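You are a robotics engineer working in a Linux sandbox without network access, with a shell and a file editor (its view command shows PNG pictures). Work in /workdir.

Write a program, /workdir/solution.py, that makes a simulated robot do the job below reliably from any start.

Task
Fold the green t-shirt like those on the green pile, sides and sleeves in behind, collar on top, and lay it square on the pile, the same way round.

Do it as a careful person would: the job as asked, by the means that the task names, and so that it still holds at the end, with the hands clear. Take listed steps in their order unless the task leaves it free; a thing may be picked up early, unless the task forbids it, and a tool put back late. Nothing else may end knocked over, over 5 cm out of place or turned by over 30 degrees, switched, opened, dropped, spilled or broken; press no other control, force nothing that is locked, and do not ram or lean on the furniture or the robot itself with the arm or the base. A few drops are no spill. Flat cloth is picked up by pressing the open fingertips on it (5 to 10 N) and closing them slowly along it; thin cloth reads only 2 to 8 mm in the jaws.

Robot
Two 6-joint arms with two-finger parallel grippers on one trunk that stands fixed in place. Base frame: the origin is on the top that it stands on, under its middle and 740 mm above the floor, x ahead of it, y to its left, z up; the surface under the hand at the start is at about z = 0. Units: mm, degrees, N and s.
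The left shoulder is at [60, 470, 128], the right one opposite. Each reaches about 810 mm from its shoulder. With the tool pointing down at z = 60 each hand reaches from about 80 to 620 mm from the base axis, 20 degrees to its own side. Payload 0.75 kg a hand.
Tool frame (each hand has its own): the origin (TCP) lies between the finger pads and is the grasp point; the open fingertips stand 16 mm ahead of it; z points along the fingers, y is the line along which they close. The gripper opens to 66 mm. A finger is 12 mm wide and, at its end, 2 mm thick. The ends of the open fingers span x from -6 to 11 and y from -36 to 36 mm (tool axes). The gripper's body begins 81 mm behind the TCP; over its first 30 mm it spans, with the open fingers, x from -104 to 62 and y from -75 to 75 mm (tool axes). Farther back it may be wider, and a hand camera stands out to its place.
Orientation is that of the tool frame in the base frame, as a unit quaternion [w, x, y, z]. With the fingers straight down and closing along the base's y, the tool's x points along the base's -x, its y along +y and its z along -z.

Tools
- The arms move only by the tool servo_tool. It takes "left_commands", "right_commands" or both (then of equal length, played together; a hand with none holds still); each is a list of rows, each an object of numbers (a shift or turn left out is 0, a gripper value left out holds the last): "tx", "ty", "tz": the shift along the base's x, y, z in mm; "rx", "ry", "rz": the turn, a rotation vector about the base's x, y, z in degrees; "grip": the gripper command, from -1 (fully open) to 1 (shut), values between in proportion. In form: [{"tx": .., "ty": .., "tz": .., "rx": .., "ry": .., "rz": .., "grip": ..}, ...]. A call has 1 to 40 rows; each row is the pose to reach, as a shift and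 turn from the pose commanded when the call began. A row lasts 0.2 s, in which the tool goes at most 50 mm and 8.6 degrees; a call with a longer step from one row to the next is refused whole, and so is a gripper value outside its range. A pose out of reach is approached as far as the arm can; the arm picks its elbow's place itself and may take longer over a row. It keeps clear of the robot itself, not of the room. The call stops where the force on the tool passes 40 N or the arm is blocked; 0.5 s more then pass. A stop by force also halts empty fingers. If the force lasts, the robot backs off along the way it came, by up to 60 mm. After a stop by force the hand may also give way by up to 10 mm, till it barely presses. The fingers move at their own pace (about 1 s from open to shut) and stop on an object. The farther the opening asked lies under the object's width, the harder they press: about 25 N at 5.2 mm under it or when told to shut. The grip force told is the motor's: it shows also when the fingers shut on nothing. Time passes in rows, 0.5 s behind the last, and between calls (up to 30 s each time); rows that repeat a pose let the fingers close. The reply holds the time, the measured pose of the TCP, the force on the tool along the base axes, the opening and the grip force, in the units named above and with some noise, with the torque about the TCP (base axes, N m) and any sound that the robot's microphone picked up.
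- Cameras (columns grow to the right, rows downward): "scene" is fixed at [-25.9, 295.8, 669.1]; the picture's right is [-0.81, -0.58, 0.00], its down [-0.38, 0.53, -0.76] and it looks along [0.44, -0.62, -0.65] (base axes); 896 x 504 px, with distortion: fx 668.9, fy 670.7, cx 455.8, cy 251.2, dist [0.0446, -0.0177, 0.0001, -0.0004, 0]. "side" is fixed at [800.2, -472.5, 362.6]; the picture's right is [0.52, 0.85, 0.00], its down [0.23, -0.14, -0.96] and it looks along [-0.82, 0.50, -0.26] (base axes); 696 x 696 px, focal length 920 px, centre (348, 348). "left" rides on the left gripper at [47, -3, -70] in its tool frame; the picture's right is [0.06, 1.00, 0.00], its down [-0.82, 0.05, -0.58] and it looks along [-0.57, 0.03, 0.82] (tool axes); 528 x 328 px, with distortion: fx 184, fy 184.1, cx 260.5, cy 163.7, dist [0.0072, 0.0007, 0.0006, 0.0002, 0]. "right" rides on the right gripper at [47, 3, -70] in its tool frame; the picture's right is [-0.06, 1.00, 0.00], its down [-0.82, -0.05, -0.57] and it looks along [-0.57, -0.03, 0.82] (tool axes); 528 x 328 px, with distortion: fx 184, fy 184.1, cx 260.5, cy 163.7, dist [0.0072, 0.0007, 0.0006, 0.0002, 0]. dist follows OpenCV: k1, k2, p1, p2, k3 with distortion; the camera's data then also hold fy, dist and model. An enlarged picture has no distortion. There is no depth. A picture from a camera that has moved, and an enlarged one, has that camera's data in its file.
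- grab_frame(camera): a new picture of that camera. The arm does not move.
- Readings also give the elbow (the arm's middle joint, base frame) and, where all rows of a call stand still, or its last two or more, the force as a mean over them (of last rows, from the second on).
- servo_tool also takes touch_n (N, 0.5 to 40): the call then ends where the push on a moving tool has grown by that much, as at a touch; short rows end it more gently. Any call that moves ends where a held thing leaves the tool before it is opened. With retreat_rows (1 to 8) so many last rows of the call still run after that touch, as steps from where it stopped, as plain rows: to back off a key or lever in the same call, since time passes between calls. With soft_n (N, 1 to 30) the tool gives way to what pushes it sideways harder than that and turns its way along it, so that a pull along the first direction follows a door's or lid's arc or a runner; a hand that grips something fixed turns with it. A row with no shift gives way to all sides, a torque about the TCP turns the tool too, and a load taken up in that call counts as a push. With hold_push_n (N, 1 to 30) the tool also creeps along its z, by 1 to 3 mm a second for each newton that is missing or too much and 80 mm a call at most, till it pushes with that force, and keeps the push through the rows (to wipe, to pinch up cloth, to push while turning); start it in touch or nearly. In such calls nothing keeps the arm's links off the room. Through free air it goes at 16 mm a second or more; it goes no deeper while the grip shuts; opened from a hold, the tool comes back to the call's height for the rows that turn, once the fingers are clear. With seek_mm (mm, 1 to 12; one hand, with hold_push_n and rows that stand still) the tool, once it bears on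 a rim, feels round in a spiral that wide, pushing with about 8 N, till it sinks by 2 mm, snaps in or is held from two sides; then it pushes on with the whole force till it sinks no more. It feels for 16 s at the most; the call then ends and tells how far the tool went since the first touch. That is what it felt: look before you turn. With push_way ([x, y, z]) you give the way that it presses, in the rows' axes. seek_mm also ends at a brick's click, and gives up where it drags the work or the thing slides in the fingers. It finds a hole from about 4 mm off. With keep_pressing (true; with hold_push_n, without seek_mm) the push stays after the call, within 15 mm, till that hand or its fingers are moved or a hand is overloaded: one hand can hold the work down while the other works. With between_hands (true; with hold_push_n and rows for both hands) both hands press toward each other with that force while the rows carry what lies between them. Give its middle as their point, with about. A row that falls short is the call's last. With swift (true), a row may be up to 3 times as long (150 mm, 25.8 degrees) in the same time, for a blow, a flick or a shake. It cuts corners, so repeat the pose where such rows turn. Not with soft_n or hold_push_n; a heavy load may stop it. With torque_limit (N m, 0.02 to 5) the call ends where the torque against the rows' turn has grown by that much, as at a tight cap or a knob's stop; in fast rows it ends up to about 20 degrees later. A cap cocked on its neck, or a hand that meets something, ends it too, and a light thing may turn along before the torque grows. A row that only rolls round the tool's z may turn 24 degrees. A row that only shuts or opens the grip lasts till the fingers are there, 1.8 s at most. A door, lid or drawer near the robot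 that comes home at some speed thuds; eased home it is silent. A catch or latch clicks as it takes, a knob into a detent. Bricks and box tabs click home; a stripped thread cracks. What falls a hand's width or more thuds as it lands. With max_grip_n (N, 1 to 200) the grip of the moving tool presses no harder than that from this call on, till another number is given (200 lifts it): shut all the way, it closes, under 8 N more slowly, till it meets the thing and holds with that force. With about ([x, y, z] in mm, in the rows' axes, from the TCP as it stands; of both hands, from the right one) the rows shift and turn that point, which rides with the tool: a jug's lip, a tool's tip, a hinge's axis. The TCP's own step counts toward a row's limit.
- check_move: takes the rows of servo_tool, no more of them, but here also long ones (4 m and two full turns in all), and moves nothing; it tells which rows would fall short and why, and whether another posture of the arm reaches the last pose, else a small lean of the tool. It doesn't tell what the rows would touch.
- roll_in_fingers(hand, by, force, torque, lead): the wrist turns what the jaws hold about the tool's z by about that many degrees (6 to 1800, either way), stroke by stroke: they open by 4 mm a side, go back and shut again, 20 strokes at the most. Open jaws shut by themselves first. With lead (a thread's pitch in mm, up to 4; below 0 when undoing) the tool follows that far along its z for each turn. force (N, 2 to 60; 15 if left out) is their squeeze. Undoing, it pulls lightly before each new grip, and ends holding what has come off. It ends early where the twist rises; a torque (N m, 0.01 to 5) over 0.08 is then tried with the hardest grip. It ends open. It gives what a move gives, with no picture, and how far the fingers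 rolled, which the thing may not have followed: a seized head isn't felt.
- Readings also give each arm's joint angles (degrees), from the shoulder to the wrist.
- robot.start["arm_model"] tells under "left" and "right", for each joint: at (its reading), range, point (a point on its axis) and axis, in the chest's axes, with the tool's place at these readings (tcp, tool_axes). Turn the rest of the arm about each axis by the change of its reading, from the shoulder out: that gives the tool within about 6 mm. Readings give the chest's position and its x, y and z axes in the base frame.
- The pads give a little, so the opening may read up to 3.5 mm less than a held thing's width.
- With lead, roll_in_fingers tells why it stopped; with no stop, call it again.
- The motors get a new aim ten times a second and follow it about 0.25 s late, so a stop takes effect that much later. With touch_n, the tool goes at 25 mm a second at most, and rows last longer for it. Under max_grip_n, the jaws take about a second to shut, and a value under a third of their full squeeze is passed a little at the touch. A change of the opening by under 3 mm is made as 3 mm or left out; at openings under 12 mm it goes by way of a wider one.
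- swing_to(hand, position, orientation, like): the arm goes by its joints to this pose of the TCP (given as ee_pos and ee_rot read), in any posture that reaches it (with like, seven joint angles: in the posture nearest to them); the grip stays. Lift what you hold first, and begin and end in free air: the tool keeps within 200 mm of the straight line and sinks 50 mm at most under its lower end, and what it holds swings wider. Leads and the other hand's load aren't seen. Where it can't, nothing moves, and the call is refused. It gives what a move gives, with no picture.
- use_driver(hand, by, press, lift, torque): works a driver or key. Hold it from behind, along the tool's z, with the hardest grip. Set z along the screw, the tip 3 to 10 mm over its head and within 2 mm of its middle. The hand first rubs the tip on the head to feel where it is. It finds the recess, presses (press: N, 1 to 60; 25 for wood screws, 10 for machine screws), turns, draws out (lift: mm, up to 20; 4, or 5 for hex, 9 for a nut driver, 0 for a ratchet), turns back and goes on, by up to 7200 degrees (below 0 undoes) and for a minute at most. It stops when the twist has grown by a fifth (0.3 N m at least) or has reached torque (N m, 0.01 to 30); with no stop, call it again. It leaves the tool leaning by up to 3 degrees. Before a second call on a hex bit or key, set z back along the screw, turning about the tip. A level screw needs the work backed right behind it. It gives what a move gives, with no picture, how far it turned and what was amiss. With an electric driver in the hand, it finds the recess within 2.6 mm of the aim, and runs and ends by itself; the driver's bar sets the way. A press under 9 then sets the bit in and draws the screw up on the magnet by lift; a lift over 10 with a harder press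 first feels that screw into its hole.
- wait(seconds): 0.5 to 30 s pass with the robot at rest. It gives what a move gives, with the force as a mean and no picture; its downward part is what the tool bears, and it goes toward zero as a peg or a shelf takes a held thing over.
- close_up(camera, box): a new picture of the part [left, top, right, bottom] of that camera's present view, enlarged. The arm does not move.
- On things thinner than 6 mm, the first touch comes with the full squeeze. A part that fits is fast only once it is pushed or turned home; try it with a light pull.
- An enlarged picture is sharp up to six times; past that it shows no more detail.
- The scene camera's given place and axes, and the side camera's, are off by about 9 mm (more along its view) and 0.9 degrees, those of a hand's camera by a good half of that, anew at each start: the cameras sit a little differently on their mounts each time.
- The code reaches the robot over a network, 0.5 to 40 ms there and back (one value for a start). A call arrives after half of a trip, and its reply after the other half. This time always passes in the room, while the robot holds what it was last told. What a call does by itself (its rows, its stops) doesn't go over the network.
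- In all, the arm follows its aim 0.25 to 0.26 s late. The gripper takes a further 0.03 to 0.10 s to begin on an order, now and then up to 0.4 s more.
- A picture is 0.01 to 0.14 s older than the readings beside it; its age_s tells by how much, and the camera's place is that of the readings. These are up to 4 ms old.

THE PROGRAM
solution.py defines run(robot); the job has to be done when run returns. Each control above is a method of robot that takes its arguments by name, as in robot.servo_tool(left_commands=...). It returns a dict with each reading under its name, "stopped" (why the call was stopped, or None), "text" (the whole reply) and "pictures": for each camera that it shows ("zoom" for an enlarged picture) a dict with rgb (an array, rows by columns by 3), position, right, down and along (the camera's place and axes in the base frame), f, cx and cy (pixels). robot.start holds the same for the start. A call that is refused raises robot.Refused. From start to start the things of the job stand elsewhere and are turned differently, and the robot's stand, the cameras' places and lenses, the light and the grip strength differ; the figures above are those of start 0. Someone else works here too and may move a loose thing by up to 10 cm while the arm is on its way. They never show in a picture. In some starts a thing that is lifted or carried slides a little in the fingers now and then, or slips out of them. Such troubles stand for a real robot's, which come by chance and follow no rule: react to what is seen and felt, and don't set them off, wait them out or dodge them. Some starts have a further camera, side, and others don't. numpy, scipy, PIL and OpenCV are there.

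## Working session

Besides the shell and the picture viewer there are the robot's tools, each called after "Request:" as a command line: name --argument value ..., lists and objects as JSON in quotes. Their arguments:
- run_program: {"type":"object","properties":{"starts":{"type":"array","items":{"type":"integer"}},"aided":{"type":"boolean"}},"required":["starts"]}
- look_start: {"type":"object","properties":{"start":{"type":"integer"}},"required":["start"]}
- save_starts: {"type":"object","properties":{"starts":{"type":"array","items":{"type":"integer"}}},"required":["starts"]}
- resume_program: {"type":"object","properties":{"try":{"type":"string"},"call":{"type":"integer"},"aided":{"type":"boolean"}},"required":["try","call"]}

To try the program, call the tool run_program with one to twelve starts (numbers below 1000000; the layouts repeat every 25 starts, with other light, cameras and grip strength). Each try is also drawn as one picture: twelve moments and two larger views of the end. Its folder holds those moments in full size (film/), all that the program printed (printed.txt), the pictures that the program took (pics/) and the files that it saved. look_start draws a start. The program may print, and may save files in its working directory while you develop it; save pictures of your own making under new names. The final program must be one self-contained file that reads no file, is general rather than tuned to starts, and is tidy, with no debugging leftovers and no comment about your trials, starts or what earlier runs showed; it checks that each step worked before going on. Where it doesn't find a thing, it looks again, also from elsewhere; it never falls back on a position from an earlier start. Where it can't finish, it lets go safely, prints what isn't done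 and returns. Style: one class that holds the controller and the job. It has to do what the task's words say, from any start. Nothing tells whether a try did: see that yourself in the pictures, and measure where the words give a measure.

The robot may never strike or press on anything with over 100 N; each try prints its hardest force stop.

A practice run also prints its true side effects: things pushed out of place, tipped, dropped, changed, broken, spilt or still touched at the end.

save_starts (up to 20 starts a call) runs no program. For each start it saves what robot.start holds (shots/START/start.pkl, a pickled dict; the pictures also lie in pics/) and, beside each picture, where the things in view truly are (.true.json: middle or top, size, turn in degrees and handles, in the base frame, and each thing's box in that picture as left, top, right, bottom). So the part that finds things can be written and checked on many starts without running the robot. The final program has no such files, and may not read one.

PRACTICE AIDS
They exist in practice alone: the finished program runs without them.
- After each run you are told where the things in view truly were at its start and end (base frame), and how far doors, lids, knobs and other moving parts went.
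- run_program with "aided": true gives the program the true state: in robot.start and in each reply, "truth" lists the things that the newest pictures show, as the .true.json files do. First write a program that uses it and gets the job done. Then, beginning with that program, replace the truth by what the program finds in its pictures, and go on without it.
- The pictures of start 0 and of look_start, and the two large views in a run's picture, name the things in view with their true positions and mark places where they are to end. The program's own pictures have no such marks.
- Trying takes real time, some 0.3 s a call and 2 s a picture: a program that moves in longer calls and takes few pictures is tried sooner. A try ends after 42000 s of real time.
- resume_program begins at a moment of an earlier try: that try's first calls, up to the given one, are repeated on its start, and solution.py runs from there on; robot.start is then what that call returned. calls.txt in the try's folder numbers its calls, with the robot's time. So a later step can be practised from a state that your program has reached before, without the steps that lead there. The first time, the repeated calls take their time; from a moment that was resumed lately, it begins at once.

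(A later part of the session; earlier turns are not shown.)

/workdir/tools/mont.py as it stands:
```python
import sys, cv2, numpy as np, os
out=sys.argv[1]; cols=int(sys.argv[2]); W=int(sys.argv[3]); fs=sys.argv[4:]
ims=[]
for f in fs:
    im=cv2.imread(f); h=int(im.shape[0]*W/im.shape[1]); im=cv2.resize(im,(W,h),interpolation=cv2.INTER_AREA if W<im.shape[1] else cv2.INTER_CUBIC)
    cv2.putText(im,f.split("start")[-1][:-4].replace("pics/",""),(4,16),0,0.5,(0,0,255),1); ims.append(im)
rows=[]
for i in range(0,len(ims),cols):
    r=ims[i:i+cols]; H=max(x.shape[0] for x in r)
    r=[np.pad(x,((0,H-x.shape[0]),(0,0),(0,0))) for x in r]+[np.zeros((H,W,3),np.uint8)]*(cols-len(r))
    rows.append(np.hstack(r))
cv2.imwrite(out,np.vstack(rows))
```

```bash
cd /workdir; cat src/wrap.py; cat exp/e13.py; cat tools/f.sh; ls runs; ls tools
```

```text
import time, pickle, traceback
KEYS=[[349.7, 44.3, 202.4, 337.1, -355.2, 282.4], [287.6, -1.8, 202.2, 315.2, -275.2, 276.9], [287.0, 4.0, 202.8, 380.7, -318.0, 260.4], [350.3, 35.0, 202.0, 339.0, -306.9, 238.0], [286.9, 14.3, 203.2, 370.0, -401.0, 259.8], [287.0, 2.2, 202.9, 380.8, -380.4, 274.3], [350.4, 28.9, 202.4, 346.1, -355.7, 312.7], [287.1, 6.7, 202.7, 353.1, -309.9, 266.0], [286.8, -3.4, 202.6, 425.6, -399.9, 232.8], [349.1, 48.6, 202.5, 332.4, -253.4, 273.7], [287.7, -1.4, 202.6, 334.8, -330.4, 242.3], [347.8, 53.7, 202.5, 307.2, -284.1, 323.8], [287.2, -8.3, 202.3, 311.7, -341.6, 252.4], [287.0, -6.9, 202.1, 316.4, -330.4, 268.6], [350.2, 32.2, 202.4, 324.4, -264.7, 261.8], [349.9, 39.8, 202.7, 306.4, -285.2, 321.6], [348.6, 45.4, 202.4, 383.7, -422.2, 277.4], [346.9, 57.8, 202.8, 358.3, -397.4, 227.0], [286.7, -1.8, 201.9, 352.3, -291.8, 255.1], [351.3, 23.4, 202.6, 273.7, -225.4, 306.4], [347.6, 54.5, 202.7, 314.1, -276.2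, 326.8], [348.3, 48.8, 202.8, 340.9, -353.2, 238.6], [287.3, 0.4, 202.2, 395.4, -436.1, 227.2], [350.6, 25.0, 202.3, 425.0, -426.7, 236.0], [287.1, 15.7, 202.8, 311.0, -280.0, 303.4]]
def start_no(robot):
    k=[*robot.start['left_ee_pos'],*robot.start['right_ee_pos']]
    return int(np.argmin(np.linalg.norm(np.array(KEYS)-k,axis=1)))
class Dev(ShirtFolder):
    def __init__(s,robot):
        super().__init__(robot); s.t0=time.time(); s.f=open('log.txt','w'); s.k=0; s.aided='truth' in robot.start; s.views=[]
    def log(s,*a):
        with np.printoptions(precision=1,suppress=True,linewidth=200): print(*a,file=s.f,flush=True)
    def play(s,rows,grips=None,**o):
        ok=super().play(rows,grips,**o); L=s.state
        for h in rows:
            s.log(f"t={L['clock']:.1f} n={len(rows[h])}",h[0],'want',np.array(rows[h][-1]),'err',s.where(h)-rows[h][-1],'F',L[h+'_force'],'w',L[h+'_width'],L[h+'_finger_force'],'j',np.round(L[h+'_joint angles'][4:]).astype(int),(L['stopped'] or '')[:90])
        ex=[l for l in L['text'].split('\n') if not l.startswith(('clock','left_','right_','chest','stops so far','left joints','right joints'))]
        if ex: s.log('   TEXT',' | '.join(ex)[:300])
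        return ok
    def look(s,hand):
        r=s.robot.grab_frame(camera=hand); s.truth=r.get('truth',[]); s.view=s.view_of(hand,r['pictures'][hand])
        s.views.append((s.view,{h:e.copy() for h,e in s.errors.items()},s.truth)); return s.view
    def save(s,name,im): s.k+=1; cv2.imwrite(f'v{s.k:02d}_{name}.jpg',im[...,::-1])
    def zoom(s,name,h,box=(180,50,348,190)): s.save(name+'_zoom',s.robot.close_up(camera=h,box=list(box))['pictures']['zoom']['rgb'])
    def shot(s,name,*cams):
        for c in cams:
            if c in s.robot.start['pictures']: r=s.robot.grab_frame(camera=c); s.save(f'{name}_{c}',r['pictures'][c]['rgb']); s.truth=r.get('truth',[])
    def tell(s,name):
        for t in s.truth:
            if t['name']=='green t-shirt': s.log('  TRUTH',name,t['own_corners'],t['neck'],t['top_z'])
        if name in('pile','on','end'): s.log('  PILE',name,[(t['centre'],t['yaw']-90,t['size']) for t in s.truth if t['name'].startswith('folded')])
    def plan(s,name,mid,heading,z,hl,hw,ref=None):
        im=s.plan_view(s.view,s.grid(np.array(mid,float),heading+180,hl,hw,1.),z)[0].copy()
        if ref: cv2.rectangle(im,(int(hw-ref[1]/2),int(hl-ref[0]/2)),(int(hw+ref[1]/2),int(hl+ref[0]/2)),(255,80,0),1)
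        s.save(name+'_top',im)
    def note(s,what,b=None):
        if b is not None: s.log('BOX',what,b.middle,round(b.heading,1),'L',round(b.length,1),'W',round(b.width,1),'fill',round(len(b.points)*4/b.length/b.width,3),'top',getattr(s,'top',None))
        if what=='L': s.plan(what,s.shirt[:2],s.shirt[2],7,260,290); s.log('refit',s.shirt[:3],s.view['fit'])
        if what=='R': s.plan(what,b.middle,b.heading,7,260,140,(b.length,189)); s.log('  widths',np.array([np.ptp(s.extent(b,1,a,a+8)) for a in range(-185,200,32)]))
        if what in('H','S'): s.plan(what,b.middle,b.heading,12,150,140,(229,189))
        if what=='pile': s.plan(what,b.middle,b.heading,s.top-10,150,140,(229,189)); s.last=b
        if what in('on','sm','end'):
            P=sorted([t for t in s.truth if t['name'].startswith('folded')],key=lambda t:-t['centre'][2])
            m,a=(P[0]['centre'][:2],P[0]['yaw']-90) if P else ((s.last.middle,s.last.heading) if what!='end' else (b.middle,b.heading))
            s.plan(what,m,a,s.top+14,150,140,(229,189))
        if what in('hang','laid','on','sm'): s.shot(what,'side' if 'side' in s.robot.start['pictures'] else 'scene')
        s.tell(what)
    def survey_shirt(s):
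        super().survey_shirt(); s.log('shirt',s.shirt,[v[0].get('fit') for v in s.views])
    def clamp(s,*a,**k):
        r=super().clamp(*a,**k); s.zoom('open','left'); s.zoom('open','right'); return r
    def trial(s):
        try: s.work()
        except Exception: s.log(traceback.format_exc()); print(traceback.format_exc()[-300:])
        pickle.dump(s.views,open('views.pkl','wb'))
class Sm(Dev):
    def after(s,pile):
        s.smooth(pile,-62,55,s.sm_end,s.top+s.sm_z); s.go({'right':[[300,-150,200,90,0,10]]})
        s.note('sm',s.inspect('left',pile.middle,pile.heading,s.top+14,'pile'))
class Edge(Sm):
    def tilt(s,w): s.pinned=3; return np.radians(28)
    def taut(s,spread,width): return width/2-s.stretch
def run(robot):
    var=start_no(robot)%12
    if var<8: s=Sm(robot); s.thickness=[6,10][var//4]; s.depth=[24,30][var//4]; s.stretch=[4,12][var%2]
    else: s=Edge(robot); s.depth=28; s.stretch=[16,10][var%2]
    s.end_lean=[24,34][var//2%2]; s.sm_z=[8,14,20][var%3]; s.sm_end=80
    s.trial()
f(){ r=$1; n=$2; for d in $(ls -d /workdir/runs/${r}_start* | sort -t t -k3 -n); do ls $d/v*_$n.jpg 2>/dev/null; done; }
002_start1
004_start0
005_start0
005_start1
005_start2
005_start3
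006_start0
006_start1
006_start2
006_start3
006_start4
006_start5
007_start0
007_start1
007_start3
007_start4
007_start5
008_start0
008_start1
008_start2
008_start3
008_start4
008_start5
008_start6
008_start7
009_start0
009_start1
009_start10
009_start11
009_start2
009_start3
009_start4
009_start5
009_start6
009_start7
009_start8
009_start9
010_start0
010_start1
010_start2
010_start3
010_start4
010_start5
010_start6
010_start7
010_start8
010_start9
011_start2
011_start4
011_start6
012_start0
012_start1
012_start2
012_start3
012_start4
012_start5
012_start6
012_start7
012_start8
013_start0
013_start1
013_start2
013_start3
013_start4
013_start5
013_start6
013_start7
013_start8
014_start0
014_start1
014_start10
014_start11
014_start2
014_start3
014_start4
014_start5
014_start6
014_start7
014_start8
014_start9
015_start0
015_start1
015_start10
015_start11
015_start2
015_start3
015_start4
015_start5
015_start6
015_start7
015_start8
015_start9
016_start37
016_start38
016_start39
016_start40
016_start41
016_start42
016_start43
016_start44
016_start45
016_start46
016_start47
016_start48
calib1.py
calib2.py
calib3.py
calib4.py
calib5.py
crop.py
f.sh
fake.py
fits.pkl
fits4.pkl
ik.py
ld.py
limits.py
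mont.py
overview.py
t1.py
t_cal.py
```

```bash
cd /workdir; . tools/f.sh; python tools/mont.py /tmp/a.png 6 280 $(f 016 end_top); python tools/mont.py /tmp/b.png 6 290 $(f 016 L_top); cat runs/016_start43/log.txt | cut -c1-220; cat tools/fake.py
```

```text
t=2.6 n=10 l want [300. 400. 280. -20.   0.   0.] err [ 1.  -1.6  7.8  0.4 -0.8 -1.4] F [1.9, -0.8, 2.0] w 66.0 0.0 j [  2 104  -4] 
t=2.6 n=10 r want [ 300. -420.  280.   20.   -0.   -0.] err [ 1.6  1.7  1.4 -0.2 -0.3  0.4] F [3.5, 1.1, 2.0] w 66.0 0.1 j [  0 103  -8] 
t=4.9 n=9 r want [ 130. -100.  284.    0.    0.    0.] err [-1.1 -4.3 -1.8  0.6  0.7 -1.1] F [-0.9, -4.8, -3.6] w 66.0 0.0 j [ -1 106  79] 
t=6.7 n=1 r want [ 157. -102.  284.    0.    0.    0.] err [-0.9 -0.9 -1.  -0.5  0.1 -0.2] F [-1.1, -5.5, -4.2] w 66.0 0.0 j [  0 105  76] 
t=10.7 n=12 r want [ 327. -252.  145.   90.    0.    0.] err [-2.2  1.8  3.5 -0.3 -1.8 -0.1] F [0.2, 0.6, 1.9] w 66.0 0.0 j [ -1  79 -51] 
t=14.6 n=11 r want [ 507.  -102.   185.   175.     7.3   10.9] err [ 0.3 -0.1 -6.8  0.1 -1.3 -0.7] F [-8.0, -6.3, -3.3] w 66.0 0.0 j [   2   95 -134] 
t=22.6 n=32 r want [ 327. -132.  185.  -70.    0.   10.] err [ 3.3 -0.3 -2.   0.5 -2.6 -0.6] F [4.5, 3.9, 2.5] w 66.0 0.0 j [  6  81 119] 
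t=26.6 n=12 r want [ 300. -420.  280.   20.    0.    0.] err [-2.9  2.6  4.2 -0.4 -3.4  1. ] F [-1.0, 1.1, -4.2] w 66.0 0.0 j [ -1 105  -5] 
t=29.1 n=10 l want [157.   -2.  284.    0.    0.8  -3.9] err [ 3.8  2.5 -8.1 -0.6  0.8  1.4] F [-1.0, 7.4, -5.7] w 66.0 0.1 j [ -1 114  77] 
t=33.1 n=12 l want [327.  48. 145. -90.   0.   0.] err [-4.5  2.3  2.9  0.6 -1.7  0.5] F [-0.5, 0.6, 1.3] w 66.0 0.0 j [  2  93 -34] 
t=36.9 n=11 l want [ 447.   -2.  135. -170.   10.  -17.] err [-3.4  2.  -6.   0.2 -1.9  1. ] F [-6.5, 7.0, -1.5] w 66.0 0.0 j [   5   77 -122] 
t=45.0 n=32 l want [327. -32. 185.  80.   0. -20.] err [ 6.  -3.1 -7.6 -0.9 -3.   1.4] F [4.4, -6.0, 0.8] w 66.0 0.0 j [ 13  85 134] 
t=49.2 n=13 l want [300. 400. 280. -20.   0.   0.] err [-1.1 -3.4 13.8 -0.2 -2.9 -0.5] F [2.7, -0.9, 2.2] w 66.0 0.1 j [  2 108  -6] 
shirt [ 286.8 -101.2   -0.4 -208.3    0.  -211.1   24.5 -217.9   41.8 -225.4   51.7 -211.5   69.4 -185.6  137.  -157.2  194.  -115.4  263.6  -22.3  202.8  -38.4  165.6  224.1  165. ] [None, (np.float64(0.9439252336448598
t=50.6 n=4 l want [200. 300. 260.   0.   0.   0.] err [-0.8  3.4  6.4 -0.5  0.3  0.5] F [1.6, -1.7, 2.7] w 66.0 0.1 j [  0 102  48] 
t=53.0 n=4 l want [342.9 288.  265.    0.  -10.    0. ] err [-4.5  1.6 -2.9  0.6 -0.2  0.1] F [-3.3, 1.8, -3.2] w 66.0 0.1 j [  6 109  29] 
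t=55.3 n=4 l want [375.2 133.5 265.    6.5  -9.3  -1.9] err [-1.1 -2.1 -4.9 -0.6 -0.3  0.4] F [-7.0, 6.8, -5.2] w 66.0 0.1 j [ 10 120  51] 
BOX pile [405.8 288.3] 7.0 L 220.7 W 175.3 fill 0.715 top 41.0
  TRUTH pile [[510.0, 67.0, 2.0], [511.0, -266.0, 2.0], [164.0, -352.0, 3.0], [164.0, 153.0, 3.0]] [76.0, -100.0, 2.0] 8.0
  PILE pile [([400.0, 289.0, 31.0], 6.0, [189.0, 229.0, 21.0]), ([397.0, 294.0, 10.0], 4.0, [189.0, 229.0, 21.0])]
t=59.8 n=8 l want [213.2 134.8  32.   -0.4   0.    0. ] err [ 2.2  2.1  3.3 -0.1  0.3 -0.4] F [0.8, -0.3, 1.2] w 36.0 0.0 j [ 1 58 62] 
t=60.7 n=2 l want [213.2 134.8   6.   -0.4   0.    0. ] err [-1.6  1.1  2.5 -0.1  0.3 -0.4] F [0.8, 0.2, 0.7] w 36.0 0.0 j [ 1 53 63] 
t=63.2 n=10 l want [213.1 119.8   6.   -0.4   0.    0. ] err [-1.2  3.3 -1.7 -0.1  0.3 -0.5] F [-0.9, 4.6, 7.0] w 2.3 32.6 j [ 1 53 64] 
t=64.4 n=3 l want [ 195.2 -129.7   14.    -0.4   -0.3  -40. ] err [-4.3 16.8  1.2  0.7  0.3  1.2] F [-1.5, 4.4, 1.3] w 2.2 32.8 j [29 22 48] 
t=66.9 n=6 l want [ 195.1 -141.7   44.    -0.4   -0.3  -40. ] err [-4.2  6.  -5.9  0.7  0.3  1.2] F [-1.5, 5.0, -0.1] w 36.1 0.1 j [22 28 56] 
t=67.8 n=2 l want [ 195.1 -141.7   94.    -0.4   -0.3  -40. ] err [ -4.   -2.2 -15.6  -0.3  -0.4   1.2] F [-0.5, 0.3, -2.3] w 36.1 0.1 j [19 35 59] 
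t=71.2 n=14 l want [300. 400. 280. -20.   0.   0.] err [ 7.3 -3.4 23.1  0.3 -2.2 -2.5] F [-0.1, 0.9, -1.9] w 66.0 0.0 j [  4 109  -7] 
t=73.5 n=9 r want [ 131.8 -100.1  284.    -0.4    0.     0. ] err [ 0.6  1.2 -3.9  0.6  0.7 -1.5] F [-1.1, -5.4, -3.7] w 66.0 0.1 j [ -4 105  82] 
refit [288.2 -95.7  -1.5] (np.float64(0.527363184079602), 106)
  TRUTH L [[508.0, -49.0, 8.0], [507.0, -263.0, 2.0], [160.0, -344.0, 2.0], [166.0, -121.0, 25.0]] [80.0, -93.0, 2.0] 25.0
t=77.1 n=10 r want [ 206.6 -329.1   32.    -1.5    0.     0. ] err [-1.6 -4.5  9.  -0.3  0.5  1.2] F [0.8, 0.5, 2.5] w 36.0 0.0 j [-2 53 47] 
t=78.2 n=3 r want [ 206.6 -329.1    6.    -1.5    0.     0. ] err [ 0.3 -0.4  0.7  0.1 -0.   0.2] F [1.0, 0.2, 1.3] w 36.0 0.0 j [-2 44 48] 
t=85.5 n=10 r want [ 207.  -314.1    6.    -1.5    0.     0. ] err [ 0.5 -3.5 -4.1 -0.1 -0.1 -0.4] F [1.0, -2.6, 6.9] w 2.8 4.7 j [-3 43 51] 
t=86.8 n=3 r want [197.6 -64.1  14.   -1.5  -0.5 -20. ] err [-1.3  3.3 -3.7  0.4 -0.6 -0.9] F [-1.4, -6.4, 0.6] w 2.8 5.2 j [-7 86 79] 
t=89.0 n=6 r want [197.9 -52.1  44.   -1.5  -0.5 -20. ] err [ -1.   -5.2 -11.2   0.2  -0.9  -2.5] F [0.3, -1.1, -2.9] w 35.8 0.0 j [-7 92 79] 
t=89.9 n=2 r want [197.9 -52.1  94.   -1.5  -0.5 -20. ] err [ 0.9  2.  -0.  -0.5 -0.1 -0.1] F [-0.2, -0.3, -2.1] w 35.8 0.0 j [ -8 100  79] 
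t=91.4 n=5 r want [133.2 -91.6 284.   -1.5   0.    0. ] err [4.6 4.4 5.2 0.4 0.5 0.3] F [0.1, -0.3, -2.0] w 65.8 0.1 j [ -3 106  83] 
BOX R [296.5 -90. ] -2.5 L 454.4 W 189.1 fill 0.948 top 41.0
  widths [193.  193.1 189.1 185.1 185.  187.  187.  187.1 187.1 189.1 193.1 195.1 193. ]
  TRUTH R [[508.0, -50.0, 9.0], [505.0, -153.0, 8.0], [156.0, -61.0, 30.0], [166.0, -78.0, 24.0]] [79.0, -88.0, 2.0] 35.0
t=95.4 n=12 r want [ 304.9 -240.5  150.    90.     0.    20. ] err [-5.1 -1.6 15.1  0.2 -2.8 -0.2] F [0.9, 1.0, 2.0] w 65.8 0.0 j [ 17  69 -61] 
t=98.7 n=14 l want [511.1 -25.8  32.  -92.5  -1.4 -33. ] err [ -5.5   2.9 -13.3   0.1  -1.    0.2] F [-8.6, 8.0, 0.8] w 38.0 0.1 j [ 29  68 -62] 
t=98.7 n=14 r want [ 504.8 -170.5   32.    87.5    1.1   26. ] err [-5.  -1.  -3.7  0.3  0.  -0.1] F [1.4, 1.0, 2.2] w 37.8 0.1 j [ 25  54 -74] 
t=99.6 n=2 l want [511.1 -25.8   6.  -92.5  -1.4 -33. ] err [-0.9 -0.4  6.6  0.  -0.2 -0.4] F [-8.6, 6.3, 3.6] w 38.2 0.1 j [ 29  67 -62] 
t=99.6 n=2 r want [ 504.8 -170.5    6.    87.5    1.1   26. ] err [-3.   2.3  2.7  0.1 -0.5  0.4] F [-5.5, -3.9, 7.3] w 38.0 0.9 j [ 27  53 -75] 
t=106.9 n=10 l want [495.1 -25.    6.  -92.5  -1.4 -33. ] err [ 7.4 -3.   7.   0.3  1.2 -1.7] F [6.7, -4.3, 8.4] w 2.8 33.1 j [ 31  61 -65] 
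t=106.9 n=10 r want [ 488.8 -169.8    6.    87.5    1.1   26. ] err [ 7.9  1.7  2.4 -0.6  0.9  0.9] F [4.5, 2.4, 8.3] w 6.8 4.4 j [ 28  50 -76] 
t=110.7 n=16 l want [112.8  -7.9  18.  -92.5 -13.1 -24.4] err [ 5.2 -5.5  5.4 -0.   1.4 -1.1] F [0.7, -1.9, 2.6] w 2.8 32.7 j [ 31  36 -41] 
t=110.7 n=16 r want [ 106.4 -152.7   18.    87.5  -10.9   25.5] err [ 5.3  0.   5.3 -0.5  0.6  0.5] F [0.6, 0.7, 3.0] w 2.8 32.3 j [ 39  28 -50] 
t=112.9 n=6 l want [ 90.8  -6.9  34.  -92.5 -13.1 -24.5] err [ 3.3 -0.5 -8.  -0.4  0.7  0.2] F [1.4, -5.7, -1.6] w 35.8 0.0 j [ 30  37 -38] 
t=112.9 n=6 r want [  84.4 -151.7   34.    87.5  -10.9   25.5] err [ 3.5 -2.4 -0.2 -0.5  0.3 -0.7] F [1.4, 1.7, -0.2] w 35.8 0.1 j [ 33  29 -39] 
t=113.8 n=2 l want [ 90.8  -6.9  84.  -92.5 -13.1 -24.5] err [-0.2  4.5 -7.9  0.3 -0.   1.1] F [0.0, 0.5, -2.1] w 35.8 0.0 j [ 26  45 -31] 
t=113.8 n=2 r want [  84.4 -151.7   84.    87.5  -10.9   25.5] err [-0.7 -3.1 -5.   0.1 -0.2 -0.3] F [1.0, -0.3, -3.6] w 35.8 0.0 j [ 26  38 -30] 
t=117.1 n=14 l want [300. 400. 280. -20.   0.   0.] err [ 2.  -6.9 13.3 -0.5  1.  -0. ] F [-0.5, 0.7, -2.4] w 35.8 0.1 j [  0 105  -5] 
t=117.1 n=14 r want [ 200. -200.  150.   60.    0.    0.] err [-3.2  6.   7.2  1.1  0.4  0.2] F [-1.5, -3.2, -1.7] w 35.8 0.1 j [-3 77  6] 
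t=119.5 n=9 r want [135.1 -82.9 249.   -2.5 -10.    0.4] err [ 6.1 -2.6 -4.1 -0.1  1.  -1.5] F [-0.3, -5.1, -3.0] w 65.8 0.1 j [  6 101  81] 
BOX H [185.2 -82.1] -2.5 L 224.0 W 195.0 fill 0.931 top 41.0
  TRUTH H [[89.0, -36.0, 8.0], [93.0, -138.0, 23.0], [149.0, -64.0, 16.0], [164.0, -80.0, 20.0]] [83.0, -89.0, 2.0] 36.0
t=122.2 n=6 r want [123.2 -79.4  35.   -2.5   0.    0. ] err [ 0.3 -0.9  7.1 -0.2  0.3  0.9] F [0.6, 1.0, 2.0] w 65.8 0.1 j [-3 59 87] 
t=123.4 n=3 r want [123.2 -79.4  12.   -2.5   0.    0. ] err [-0.8  1.2 -0.9 -0.2 -0.2  0.3] F [0.3, -0.2, 0.9] w 65.8 0.1 j [-2 55 86] 
t=124.5 n=3 r want [123.2 -79.4  12.   -2.5  -0.    0. ] err [-0.8  1.  -6.9 -0.3 -0.2  0.3] F [0.6, 0.3, 2.3] w 65.8 0.0 j [-2 54 86] 
t=129.8 n=24 r want [ 319.9 -129.2    4.1  182.     0.     0. ] err [ 1.4 -4.9  0.3 -1.1 -0.4 -1. ] F [-1.3, -5.3, 6.7] w 65.5 0.0 j [  -3   58 -126] 
t=130.9 n=3 r want [ 321.3 -134.2   99.5  180.9   -0.4   -1. ] err [ -4.    0.1 -14.1   0.9  -1.2  -1.5] F [0.2, -0.4, -2.5] w 65.8 0.1 j [  -3   74 -126] 
t=136.2 n=24 r want [ 210. -135.  245.    0.  -10.    0.] err [ 3.   5.9  1.8  0.3 -2.7 -4.1] F [0.0, 0.0, -2.4] w 65.8 0.0 j [  7 107  66] 
BOX S [ 256.2 -126.6] -2.5 L 219.8 W 196.9 fill 0.928 top 41.0
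  TRUTH S [[352.0, -178.0, 6.0], [351.0, -84.0, 21.0], [293.0, -149.0, 15.0], [277.0, -132.0, 19.0]] [355.0, -125.0, 2.0] 37.0
t=139.2 n=7 r want [ 300. -420.  280.   20.    0.    0.] err [-3.   0.4 10.7  0.4 -0.9  2. ] F [3.2, 1.1, 2.1] w 65.8 0.0 j [  0 104  -7] 
t=140.7 n=4 l want [358.2 282.4 266.    7.   -9.9  -1.2] err [-1.4  4.7 -2.9 -0.1  0.1  1. ] F [-4.1, 2.6, -3.9] w 65.8 0.0 j [  6 109  34] 
BOX pile [405.8 288.3] 7.0 L 220.0 W 177.0 fill 0.71 top 41.0
  TRUTH pile [[352.0, -178.0, 6.0], [351.0, -84.0, 21.0], [293.0, -149.0, 15.0], [277.0, -132.0, 19.0]] [355.0, -125.0, 2.0] 37.0
  PILE pile [([400.0, 289.0, 31.0], 6.0, [189.0, 229.0, 21.0]), ([397.0, 294.0, 10.0], 4.0, [189.0, 229.0, 21.0])]
t=145.1 n=14 l want [390.9 410.   70.  -83.    1.8 -14.9] err [-1.8 -5.1  8.8 -0.3 -1.4 -0.9] F [1.5, -1.3, 1.9] w 65.8 0.0 j [ 19  63 -93] 
t=146.3 n=3 l want [390.9 410.    8.  -83.    1.8 -14.9] err [ 0.1  1.9 -0.5  0.   0.1  0.1] F [1.4, -0.6, 2.8] w 65.8 0.1 j [ 21  48 -98] 
t=147.2 n=2 l want [394.4 381.2   8.  -83.    1.8 -14.9] err [-3.3 13.1 -2.7  1.8  0.2  0.4] F [-7.6, 7.8, 10.2] w 65.2 0.1 j [ 21  47 -93] 
t=148.7 n=4 l want [400.4 338.4   8.  -83.6   1.7 -14.9] err [ 1.9 -3.4 -2.4 -0.3 -0.4  0.2] F [-4.0, 6.7, 4.6] w 65.8 0.1 j [ 20  47 -86] 
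t=150.0 n=4 l want [407.7 281.2   8.  -84.4   1.5 -14.9] err [-4.5 -4.9 -1.5 -1.1 -0.3 -0.1] F [-4.4, 2.8, 1.3] w 65.8 0.0 j [ 20  46 -78] 
t=151.1 n=3 l want [412.7 238.3   8.  -85.    1.3 -14.9] err [ 0.6 -0.1 -0.5  0.1 -0.1  0. ] F [-4.7, 3.5, 3.3] w 65.8 0.0 j [ 18  47 -72] 
t=152.4 n=4 l want [408.9 282.1 140.  -85.    1.3 -14.9] err [ 0.8 -5.4 -8.9 -0.8 -1.1  0.4] F [0.1, 0.9, -3.2] w 65.8 0.1 j [ 15  70 -71] 
t=155.4 n=12 l want [373.  140.8 266.    5.  -10.   -0.9] err [ 7.3  5.9  1.4 -3.1  0.7  2.5] F [-6.5, 5.8, -5.2] w 65.8 0.0 j [  7 126  46] 
   TEXT left hand out of reach, approached as far as the arm can: row 12 (row 12: joint 5 at its end (1 is at the shoulder); short by 7.0 mm and 3.0 degrees)
BOX pile [426.6 142.9] 10.0 L 219.9 W 174.8 fill 0.712 top 41.0
  TRUTH pile [[352.0, -178.0, 6.0], [351.0, -84.0, 21.0], [293.0, -149.0, 15.0], [277.0, -132.0, 19.0]] [355.0, -125.0, 2.0] 37.0
  PILE pile [([422.0, 144.0, 31.0], 9.0, [189.0, 229.0, 21.0]), ([420.0, 143.0, 10.0], 7.0, [189.0, 229.0, 21.0])]
t=158.8 n=9 l want [322.6 -25.1  33.   -2.5  -0.2  -5.5] err [ 0.3  1.1  4.5  0.2  0.5 -0.2] F [0.4, -1.3, 1.9] w 61.8 0.1 j [ 4 74 56] 
t=158.8 n=9 r want [ 313.6 -231.6   33.    -2.5    0.2    5.5] err [ 3.8 -3.   2.9  0.1  0.9 -0.6] F [0.0, 0.2, 1.8] w 61.7 0.0 j [ 1 50 44] 
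t=159.9 n=3 l want [322.6 -25.1   7.   -2.5  -0.2  -5.5] err [-1.   0.1  1.5  0.1  0.3 -0.4] F [0.7, -0.2, 3.8] w 61.7 0.0 j [ 4 70 56] 
t=159.9 n=3 r want [ 313.6 -231.6    7.    -2.5    0.2    5.5] err [ 0.3  0.2  1.6 -0.6  0.4  0.2] F [0.8, -0.4, 2.6] w 61.7 0.1 j [ 3 45 43] 
t=163.7 n=15 l want [321.4 -53.2   8.7  -2.5  -1.1 -24.8] err [-0.5 -2.3  0.1  0.4  0.5 -1. ] F [1.6, -2.1, 9.1] w 6.1 18.7 j [20 46 43] 
t=163.7 n=15 r want [ 314.8 -203.5    8.7   -2.5    1.1   24.8] err [ 1.1  3.7 -1.9 -0.5  0.3  0.7] F [0.2, -1.4, 7.6] w 6.1 18.5 j [35 33 11] 
t=169.7 n=27 l want [529.5 249.9 237.8 -80.   12.5 -70.9] err [-5.  -3.2 -2.5  0.  -1.4 -0.1] F [-6.7, -0.4, -1.7] w 4.2 32.8 j [  76   74 -105] 
t=169.7 n=27 r want [559.9  77.6 237.8 100.    5.7  90.8] err [  1.    5.1 -14.3  -1.2  -1.1  -1.2] F [-7.8, -4.6, 0.3] w 4.7 32.6 j [ 85  52 -95] 
  TRUTH hang [[532.0, 117.0, 254.0], [521.0, 206.0, 260.0], [533.0, 143.0, 154.0], [531.0, 169.0, 149.0]] [576.0, 179.0, 223.0] 268.0
t=173.5 n=16 l want [ 350.4  218.3   57.  -152.     4.2  -23.6] err [-2.9 -3.6  8.9  0.3 -1.   0. ] F [1.8, -2.8, 1.7] w 3.5 33.3 j [  27   45 -139] 
t=173.5 n=16 r want [380.8  46.1  57.  172.   -4.2  23.6] err [-1.5  4.3 -4.8 -0.9 -1.3 -0.3] F [1.7, 4.7, 4.1] w 4.9 33.2 j [  17   66 -122] 
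  TRUTH laid [[335.0, 85.0, 47.0], [317.0, 171.0, 56.0], [428.0, 119.0, 47.0], [438.0, 148.0, 51.0]] [349.0, 150.0, 66.0] 90.0
t=176.7 n=7 l want [ 340.   277.4  127.  -152.     4.2  -23.6] err [-8.1 -1.5 -4.6 -0.3 -2.5  1.2] F [0.1, 0.7, -2.2] w 35.6 0.1 j [  24   60 -142] 
t=176.7 n=7 r want [391.2 -13.  127.  172.   -4.2  23.6] err [ -6.2   1.3 -20.1   0.2  -2.3  -2.9] F [0.0, -0.5, -2.2] w 36.2 0.1 j [  17   72 -126] 
t=179.4 n=11 r want [ 300. -150.  200.   90.    0.   10.] err [ 8.8  1.4 14.9  0.3  1.5 -2.6] F [3.9, 4.0, 2.1] w 66.0 0.1 j [  1  84 -37] 
t=179.4 n=11 l want [320. 300. 220. -90.   0.   0.] err [ 2.2  2.2  5.4 -0.5  0.8  1.6] F [-3.3, 3.0, -2.3] w 65.6 0.1 j [ -1  92 -59] 
t=182.8 n=13 l want [379.3 134.6 290.   10.   -6.4  -5.4] err [ 4.   1.2 -1.5  0.4 -0.3  1.6] F [-6.6, 5.6, -4.7] w 65.6 0.1 j [ 10 126  56] 
BOX on [422.9 141.8] 14.0 L 213.6 W 196.3 fill 0.746 top 41.0
  TRUTH on [[335.0, 84.0, 47.0], [320.0, 155.0, 52.0], [428.0, 119.0, 47.0], [438.0, 147.0, 51.0]] [348.0, 149.0, 65.0] 82.0
  PILE on [([422.0, 143.0, 31.0], 9.0, [189.0, 229.0, 21.0]), ([420.0, 143.0, 10.0], 7.0, [189.0, 229.0, 21.0])]
t=187.0 n=13 l want [350.8 215.9 125.  -80.    6.1 -34.5] err [-3.7 -1.6  1.2 -0.2 -2.   0.4] F [3.9, -2.6, 0.1] w 24.2 0.1 j [ 38  52 -77] 
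t=187.0 n=13 r want [380.3  48.5 125.  100.   -6.1  34.5] err [-6.9 -4.3 -1.7 -0.6 -0.2 -0.4] F [-5.1, -4.9, -0.5] w 24.4 0.1 j [ 27  62 -56] 
t=188.1 n=2 l want [356.  186.3  90.  -80.    6.1 -34.5] err [ 2.9  2.5  5.5  0.   0.9 -0.4] F [1.0, -0.4, 2.3] w 24.2 0.1 j [ 42  42 -80] 
t=188.1 n=2 r want [375.1  78.   90.  100.   -6.1  34.5] err [ 2.5 -1.6 -3.  -0.3  0.1  0.1] F [-5.1, -6.1, -0.9] w 24.4 0.1 j [ 27  59 -56] 
t=189.4 n=4 l want [356.  186.3  55.  -80.    6.1 -34.5] err [ 2.1 -0.5  3.5 -0.   0.5 -0.7] F [0.8, 1.8, 7.2] w 24.4 0.3 j [ 49  37 -88] 
t=189.4 n=4 r want [375.1  78.   55.  100.   -6.1  34.5] err [ 4.2  1.2  9.1 -0.4  0.8  1. ] F [0.6, 1.1, 2.0] w 24.4 0.0 j [ 29  55 -58] 
t=190.7 n=4 l want [351.6 211.   55.  -80.    6.1 -34.5] err [  0.  -10.6   2.5  -0.4   0.2  -0.8] F [4.2, -5.8, 6.6] w 24.4 0.3 j [ 51  38 -92] 
t=190.7 n=4 r want [379.4  53.4  55.  100.   -6.1  34.5] err [-8.  10.5 -0.4  1.  -0.3  0.9] F [5.8, 8.7, 4.7] w 24.5 0.3 j [ 31  52 -63] 
t=191.6 n=2 l want [349.  225.7 135.  -80.    6.1 -34.5] err [ -6.8   7.9 -18.9  -0.2  -2.3   1.7] F [-1.0, 1.1, -3.2] w 24.2 0.0 j [ 38  52 -79] 
t=191.6 n=2 r want [382.   38.6 135.  100.   -6.1  34.5] err [  6.2  -9.5 -23.8  -0.7  -1.3  -2.3] F [-0.2, -1.0, -3.1] w 24.4 0.1 j [ 27  64 -58] 
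t=193.1 n=5 r want [ 300. -150.  200.   90.    0.   10.] err [ 4.7  6.2 20.4  0.8  0.8  1.2] F [4.1, 3.6, 0.6] w 24.4 0.1 j [  4  82 -39] 
t=196.3 n=13 l want [379.3 134.6 290.   10.   -6.4  -5.4] err [ 5.5  5.1  2.4 -2.5  0.4  1.8] F [-4.8, 4.3, -4.2] w 65.8 0.1 j [  9 126  52] 
   TEXT left hand out of reach, approached as far as the arm can: row 13 (row 13: joint 5 at its end (1 is at the shoulder); short by 6.0 mm and 2.0 degrees)
BOX sm [418.4 143.5] 11.0 L 213.4 W 203.6 fill 0.726 top 41.0
  TRUTH sm [[332.0, 76.0, 45.0], [320.0, 156.0, 48.0], [428.0, 118.0, 47.0], [431.0, 146.0, 50.0]] [324.0, 133.0, 60.0] 75.0
t=199.9 n=10 r want [ 300. -420.  280.   20.    0.    0.] err [-5.  -1.   2.9  0.9 -0.6 -0.9] F [-0.3, -0.6, -2.4] w 66.0 0.0 j [ -3 103  -6] 
t=203.5 n=14 l want [447.9  22.2  70.  -80.    8.5   1.9] err [-6.2  1.1  0.4  0.  -1.3 -0.4] F [-3.3, 3.2, -0.6] w 65.8 0.0 j [ -6  92 -31] 
t=204.8 n=3 l want [447.9  22.2   8.  -80.    6.6   4.2] err [-1.6 -0.  -0.9 -0.6 -0.2 -0.1] F [-4.6, 4.8, 2.2] w 65.8 0.0 j [ -7  88 -31] 
t=205.8 n=2 l want [442.8  50.7   8.  -80.    2.1   9.6] err [-3.6 -6.2 -2.4  0.5 -0.2  0. ] F [-6.3, 6.2, 1.3] w 65.8 0.1 j [ -7  97 -31] 
t=206.9 n=3 l want [434.1  94.    8.  -80.9  -2.4  14.8] err [ 0.8 -5.8 -4.4 -0.3  0.1 -0.1] F [7.3, -12.1, 2.3] w 65.8 0.0 j [ -7  97 -35] 
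t=208.2 n=4 l want [423.4 151.8   8.  -82.1  -2.1  14.9] err [ 2.   7.8 -2.9  0.3 -0.9  0.9] F [6.0, -6.5, -1.7] w 65.8 0.0 j [ -8  84 -38] 
t=209.3 n=3 l want [416.3 195.3   8.  -83.   -1.8  14.9] err [-0.1  1.3  2.2  0.   0.1 -0.2] F [5.0, -5.7, -1.1] w 65.8 0.2 j [ -9  77 -40] 
t=210.7 n=4 l want [421.6 151.7 140.  -83.   -1.8  14.9] err [ 5.2  5.6 -6.1  0.3 -0.4  0.3] F [-2.0, 2.5, -2.1] w 65.8 0.1 j [ -9 104 -42] 
t=213.6 n=12 l want [358.2 282.4 290.    7.   -9.9  -1.2] err [ 0.5 -7.   6.3 -0.6 -0.2  3.4] F [-0.5, 0.4, -2.9] w 65.8 0.0 j [  5 119  37] 
BOX end [400.5 306.8] 7.0 L 214.0 W 203.0 fill 0.727 top 41.0
  TRUTH end [[307.0, 245.0, 45.0], [302.0, 326.0, 49.0], [407.0, 280.0, 47.0], [412.0, 308.0, 51.0]] [304.0, 304.0, 61.0] 76.0
  PILE end [([403.0, 304.0, 31.0], 5.0, [189.0, 229.0, 21.0]), ([399.0, 297.0, 10.0], 4.0, [189.0, 229.0, 21.0])]
t=215.9 n=4 l want [300. 400. 280. -20.   0.   0.] err [ 0.8  2.7 11.4  0.7  0.1 -1.9] F [3.5, -0.9, 2.7] w 65.8 0.1 j [  3 105  -7] 
# kinematic stand-in for the robot: finds plain programming errors before a real try
import pickle,sys,os,numpy as np
from scipy.spatial.transform import Rotation as Ro
class Fake:
    class Refused(Exception): pass
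    def __init__(s,n=0):
        s.start=pickle.load(open(f'/workdir/shots/{n}/start.pkl','rb')); s.st={k:v for k,v in s.start.items() if k!='pictures'}; s.st.update(stopped=None,text='')
    def servo_tool(s,left_commands=None,right_commands=None,swift=False,**o):
        for h,c in (('left',left_commands),('right',right_commands)):
            if not c: continue
            assert len(c)<=40; lp,lr=np.zeros(3),Ro.identity()
            for r in c:
                p=np.array([r[k] for k in('tx','ty','tz')]); R=Ro.from_rotvec([r[k] for k in('rx','ry','rz')],degrees=True)
                d,a=np.linalg.norm(p-lp),np.degrees((R*lr.inv()).magnitude()); f=3 if swift else 1
                if d>50*f or a>8.6*f: print('REFUSED',h,d,a,sys._getframe(3).f_code.co_name,sys._getframe(4).f_code.co_name)
                lp,lr=p,R
            w,x,y,z=s.st[h+'_ee_rot']; x,y,z,w=(R*Ro.from_quat([x,y,z,w])).as_quat()
            s.st[h+'_ee_rot']=[w,x,y,z]; s.st[h+'_ee_pos']=list(np.array(s.st[h+'_ee_pos'])+p)
            if 'grip' in r: s.st[h+'_width']=max(5.,33*(1-r['grip']))
        return dict(s.st)
    def wait(s,seconds): return dict(s.st)
    def grab_frame(s,camera): return dict(pictures={camera:s.start['pictures'][camera]})
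    def close_up(s,camera,box): return dict(pictures={'zoom':s.start['pictures'][camera]})
```

View /tmp/a.png

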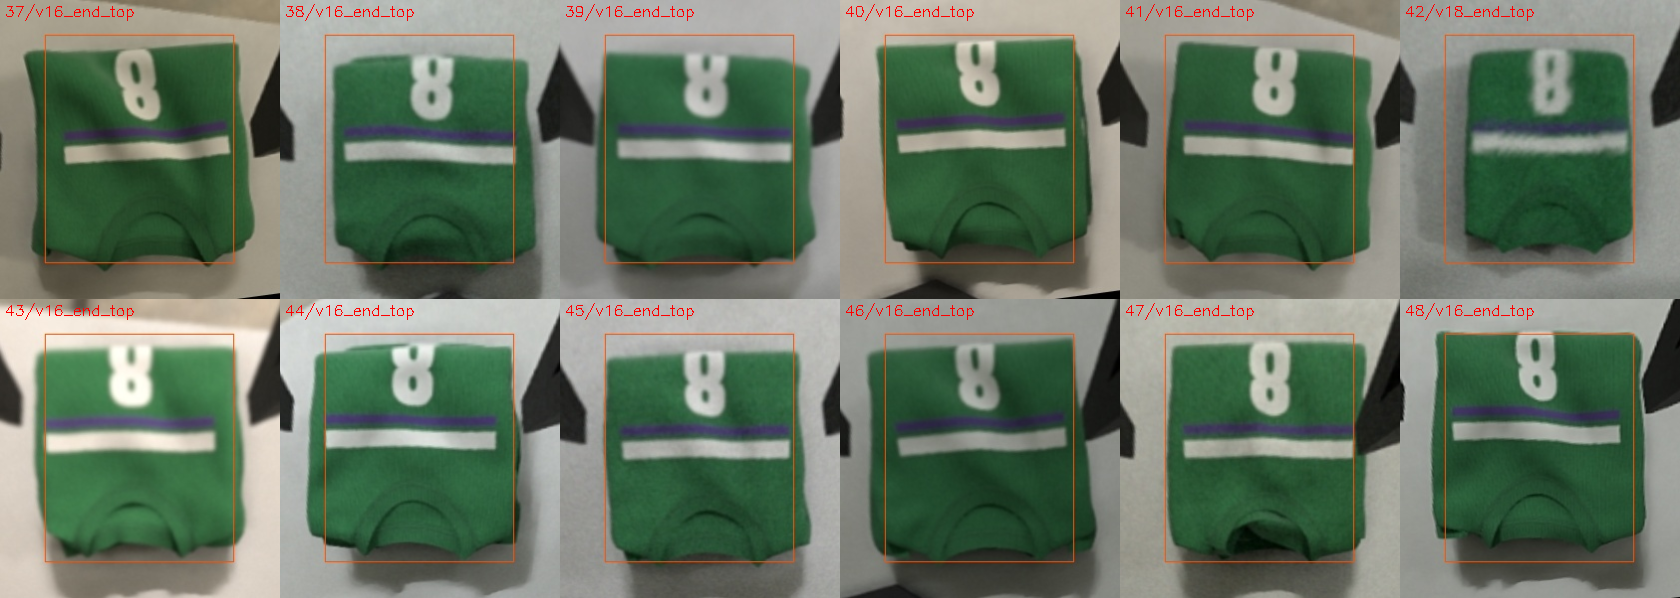

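View /workdir/start0/pics/000_scene.png

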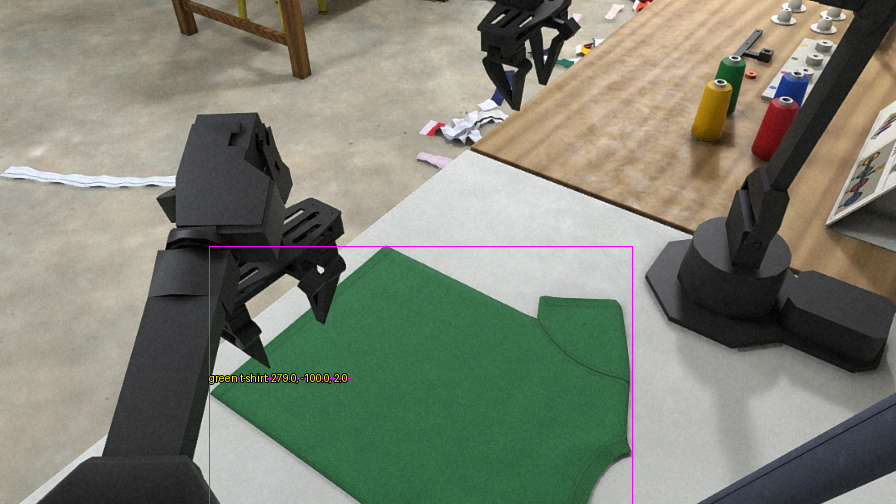

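```bash
cd /workdir; . tools/f.sh; python tools/mont.py /tmp/c.png 4 400 $(f 016 sm_side); python tools/mont.py /tmp/d.png 12 150 $(f 016 R_top); for n in L R H S laid on sm; do echo $n $(for d in runs/016_start*; do grep "TRUTH $n " $d/log.txt | head -1 | awk '{print $NF}'; done); done; cat tools/mont.py
```

```text
L 22.0 26.0 25.0 23.0 24.0 30.0 25.0 22.0 23.0 27.0 32.0 24.0
R 38.0 35.0 33.0 36.0 33.0 32.0 35.0 29.0 35.0 32.0 32.0 34.0
H 36.0 45.0 35.0 47.0 39.0 35.0 36.0 42.0 37.0 42.0 37.0 44.0
S 36.0 39.0 34.0 46.0 38.0 41.0 37.0 42.0 35.0 42.0 32.0 44.0
laid 101.0 99.0 78.0 87.0 84.0 42.0 90.0 86.0 82.0 80.0 84.0 88.0
on 76.0 84.0 73.0 87.0 81.0 42.0 82.0 87.0 78.0 81.0 82.0 82.0
sm 86.0 78.0 75.0 87.0 76.0 42.0 75.0 85.0 77.0 81.0 74.0 80.0
import sys, cv2, numpy as np, os
out=sys.argv[1]; cols=int(sys.argv[2]); W=int(sys.argv[3]); fs=sys.argv[4:]
ims=[]
for f in fs:
    im=cv2.imread(f); h=int(im.shape[0]*W/im.shape[1]); im=cv2.resize(im,(W,h),interpolation=cv2.INTER_AREA if W<im.shape[1] else cv2.INTER_CUBIC)
    cv2.putText(im,f.split("start")[-1][:-4].replace("pics/",""),(4,16),0,0.5,(0,0,255),1); ims.append(im)
rows=[]
for i in range(0,len(ims),cols):
    r=ims[i:i+cols]; H=max(x.shape[0] for x in r)
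    r=[np.pad(x,((0,H-x.shape[0]),(0,0),(0,0))) for x in r]+[np.zeros((H,W,3),np.uint8)]*(cols-len(r))
    rows.append(np.hstack(r))
cv2.imwrite(out,np.vstack(rows))
```

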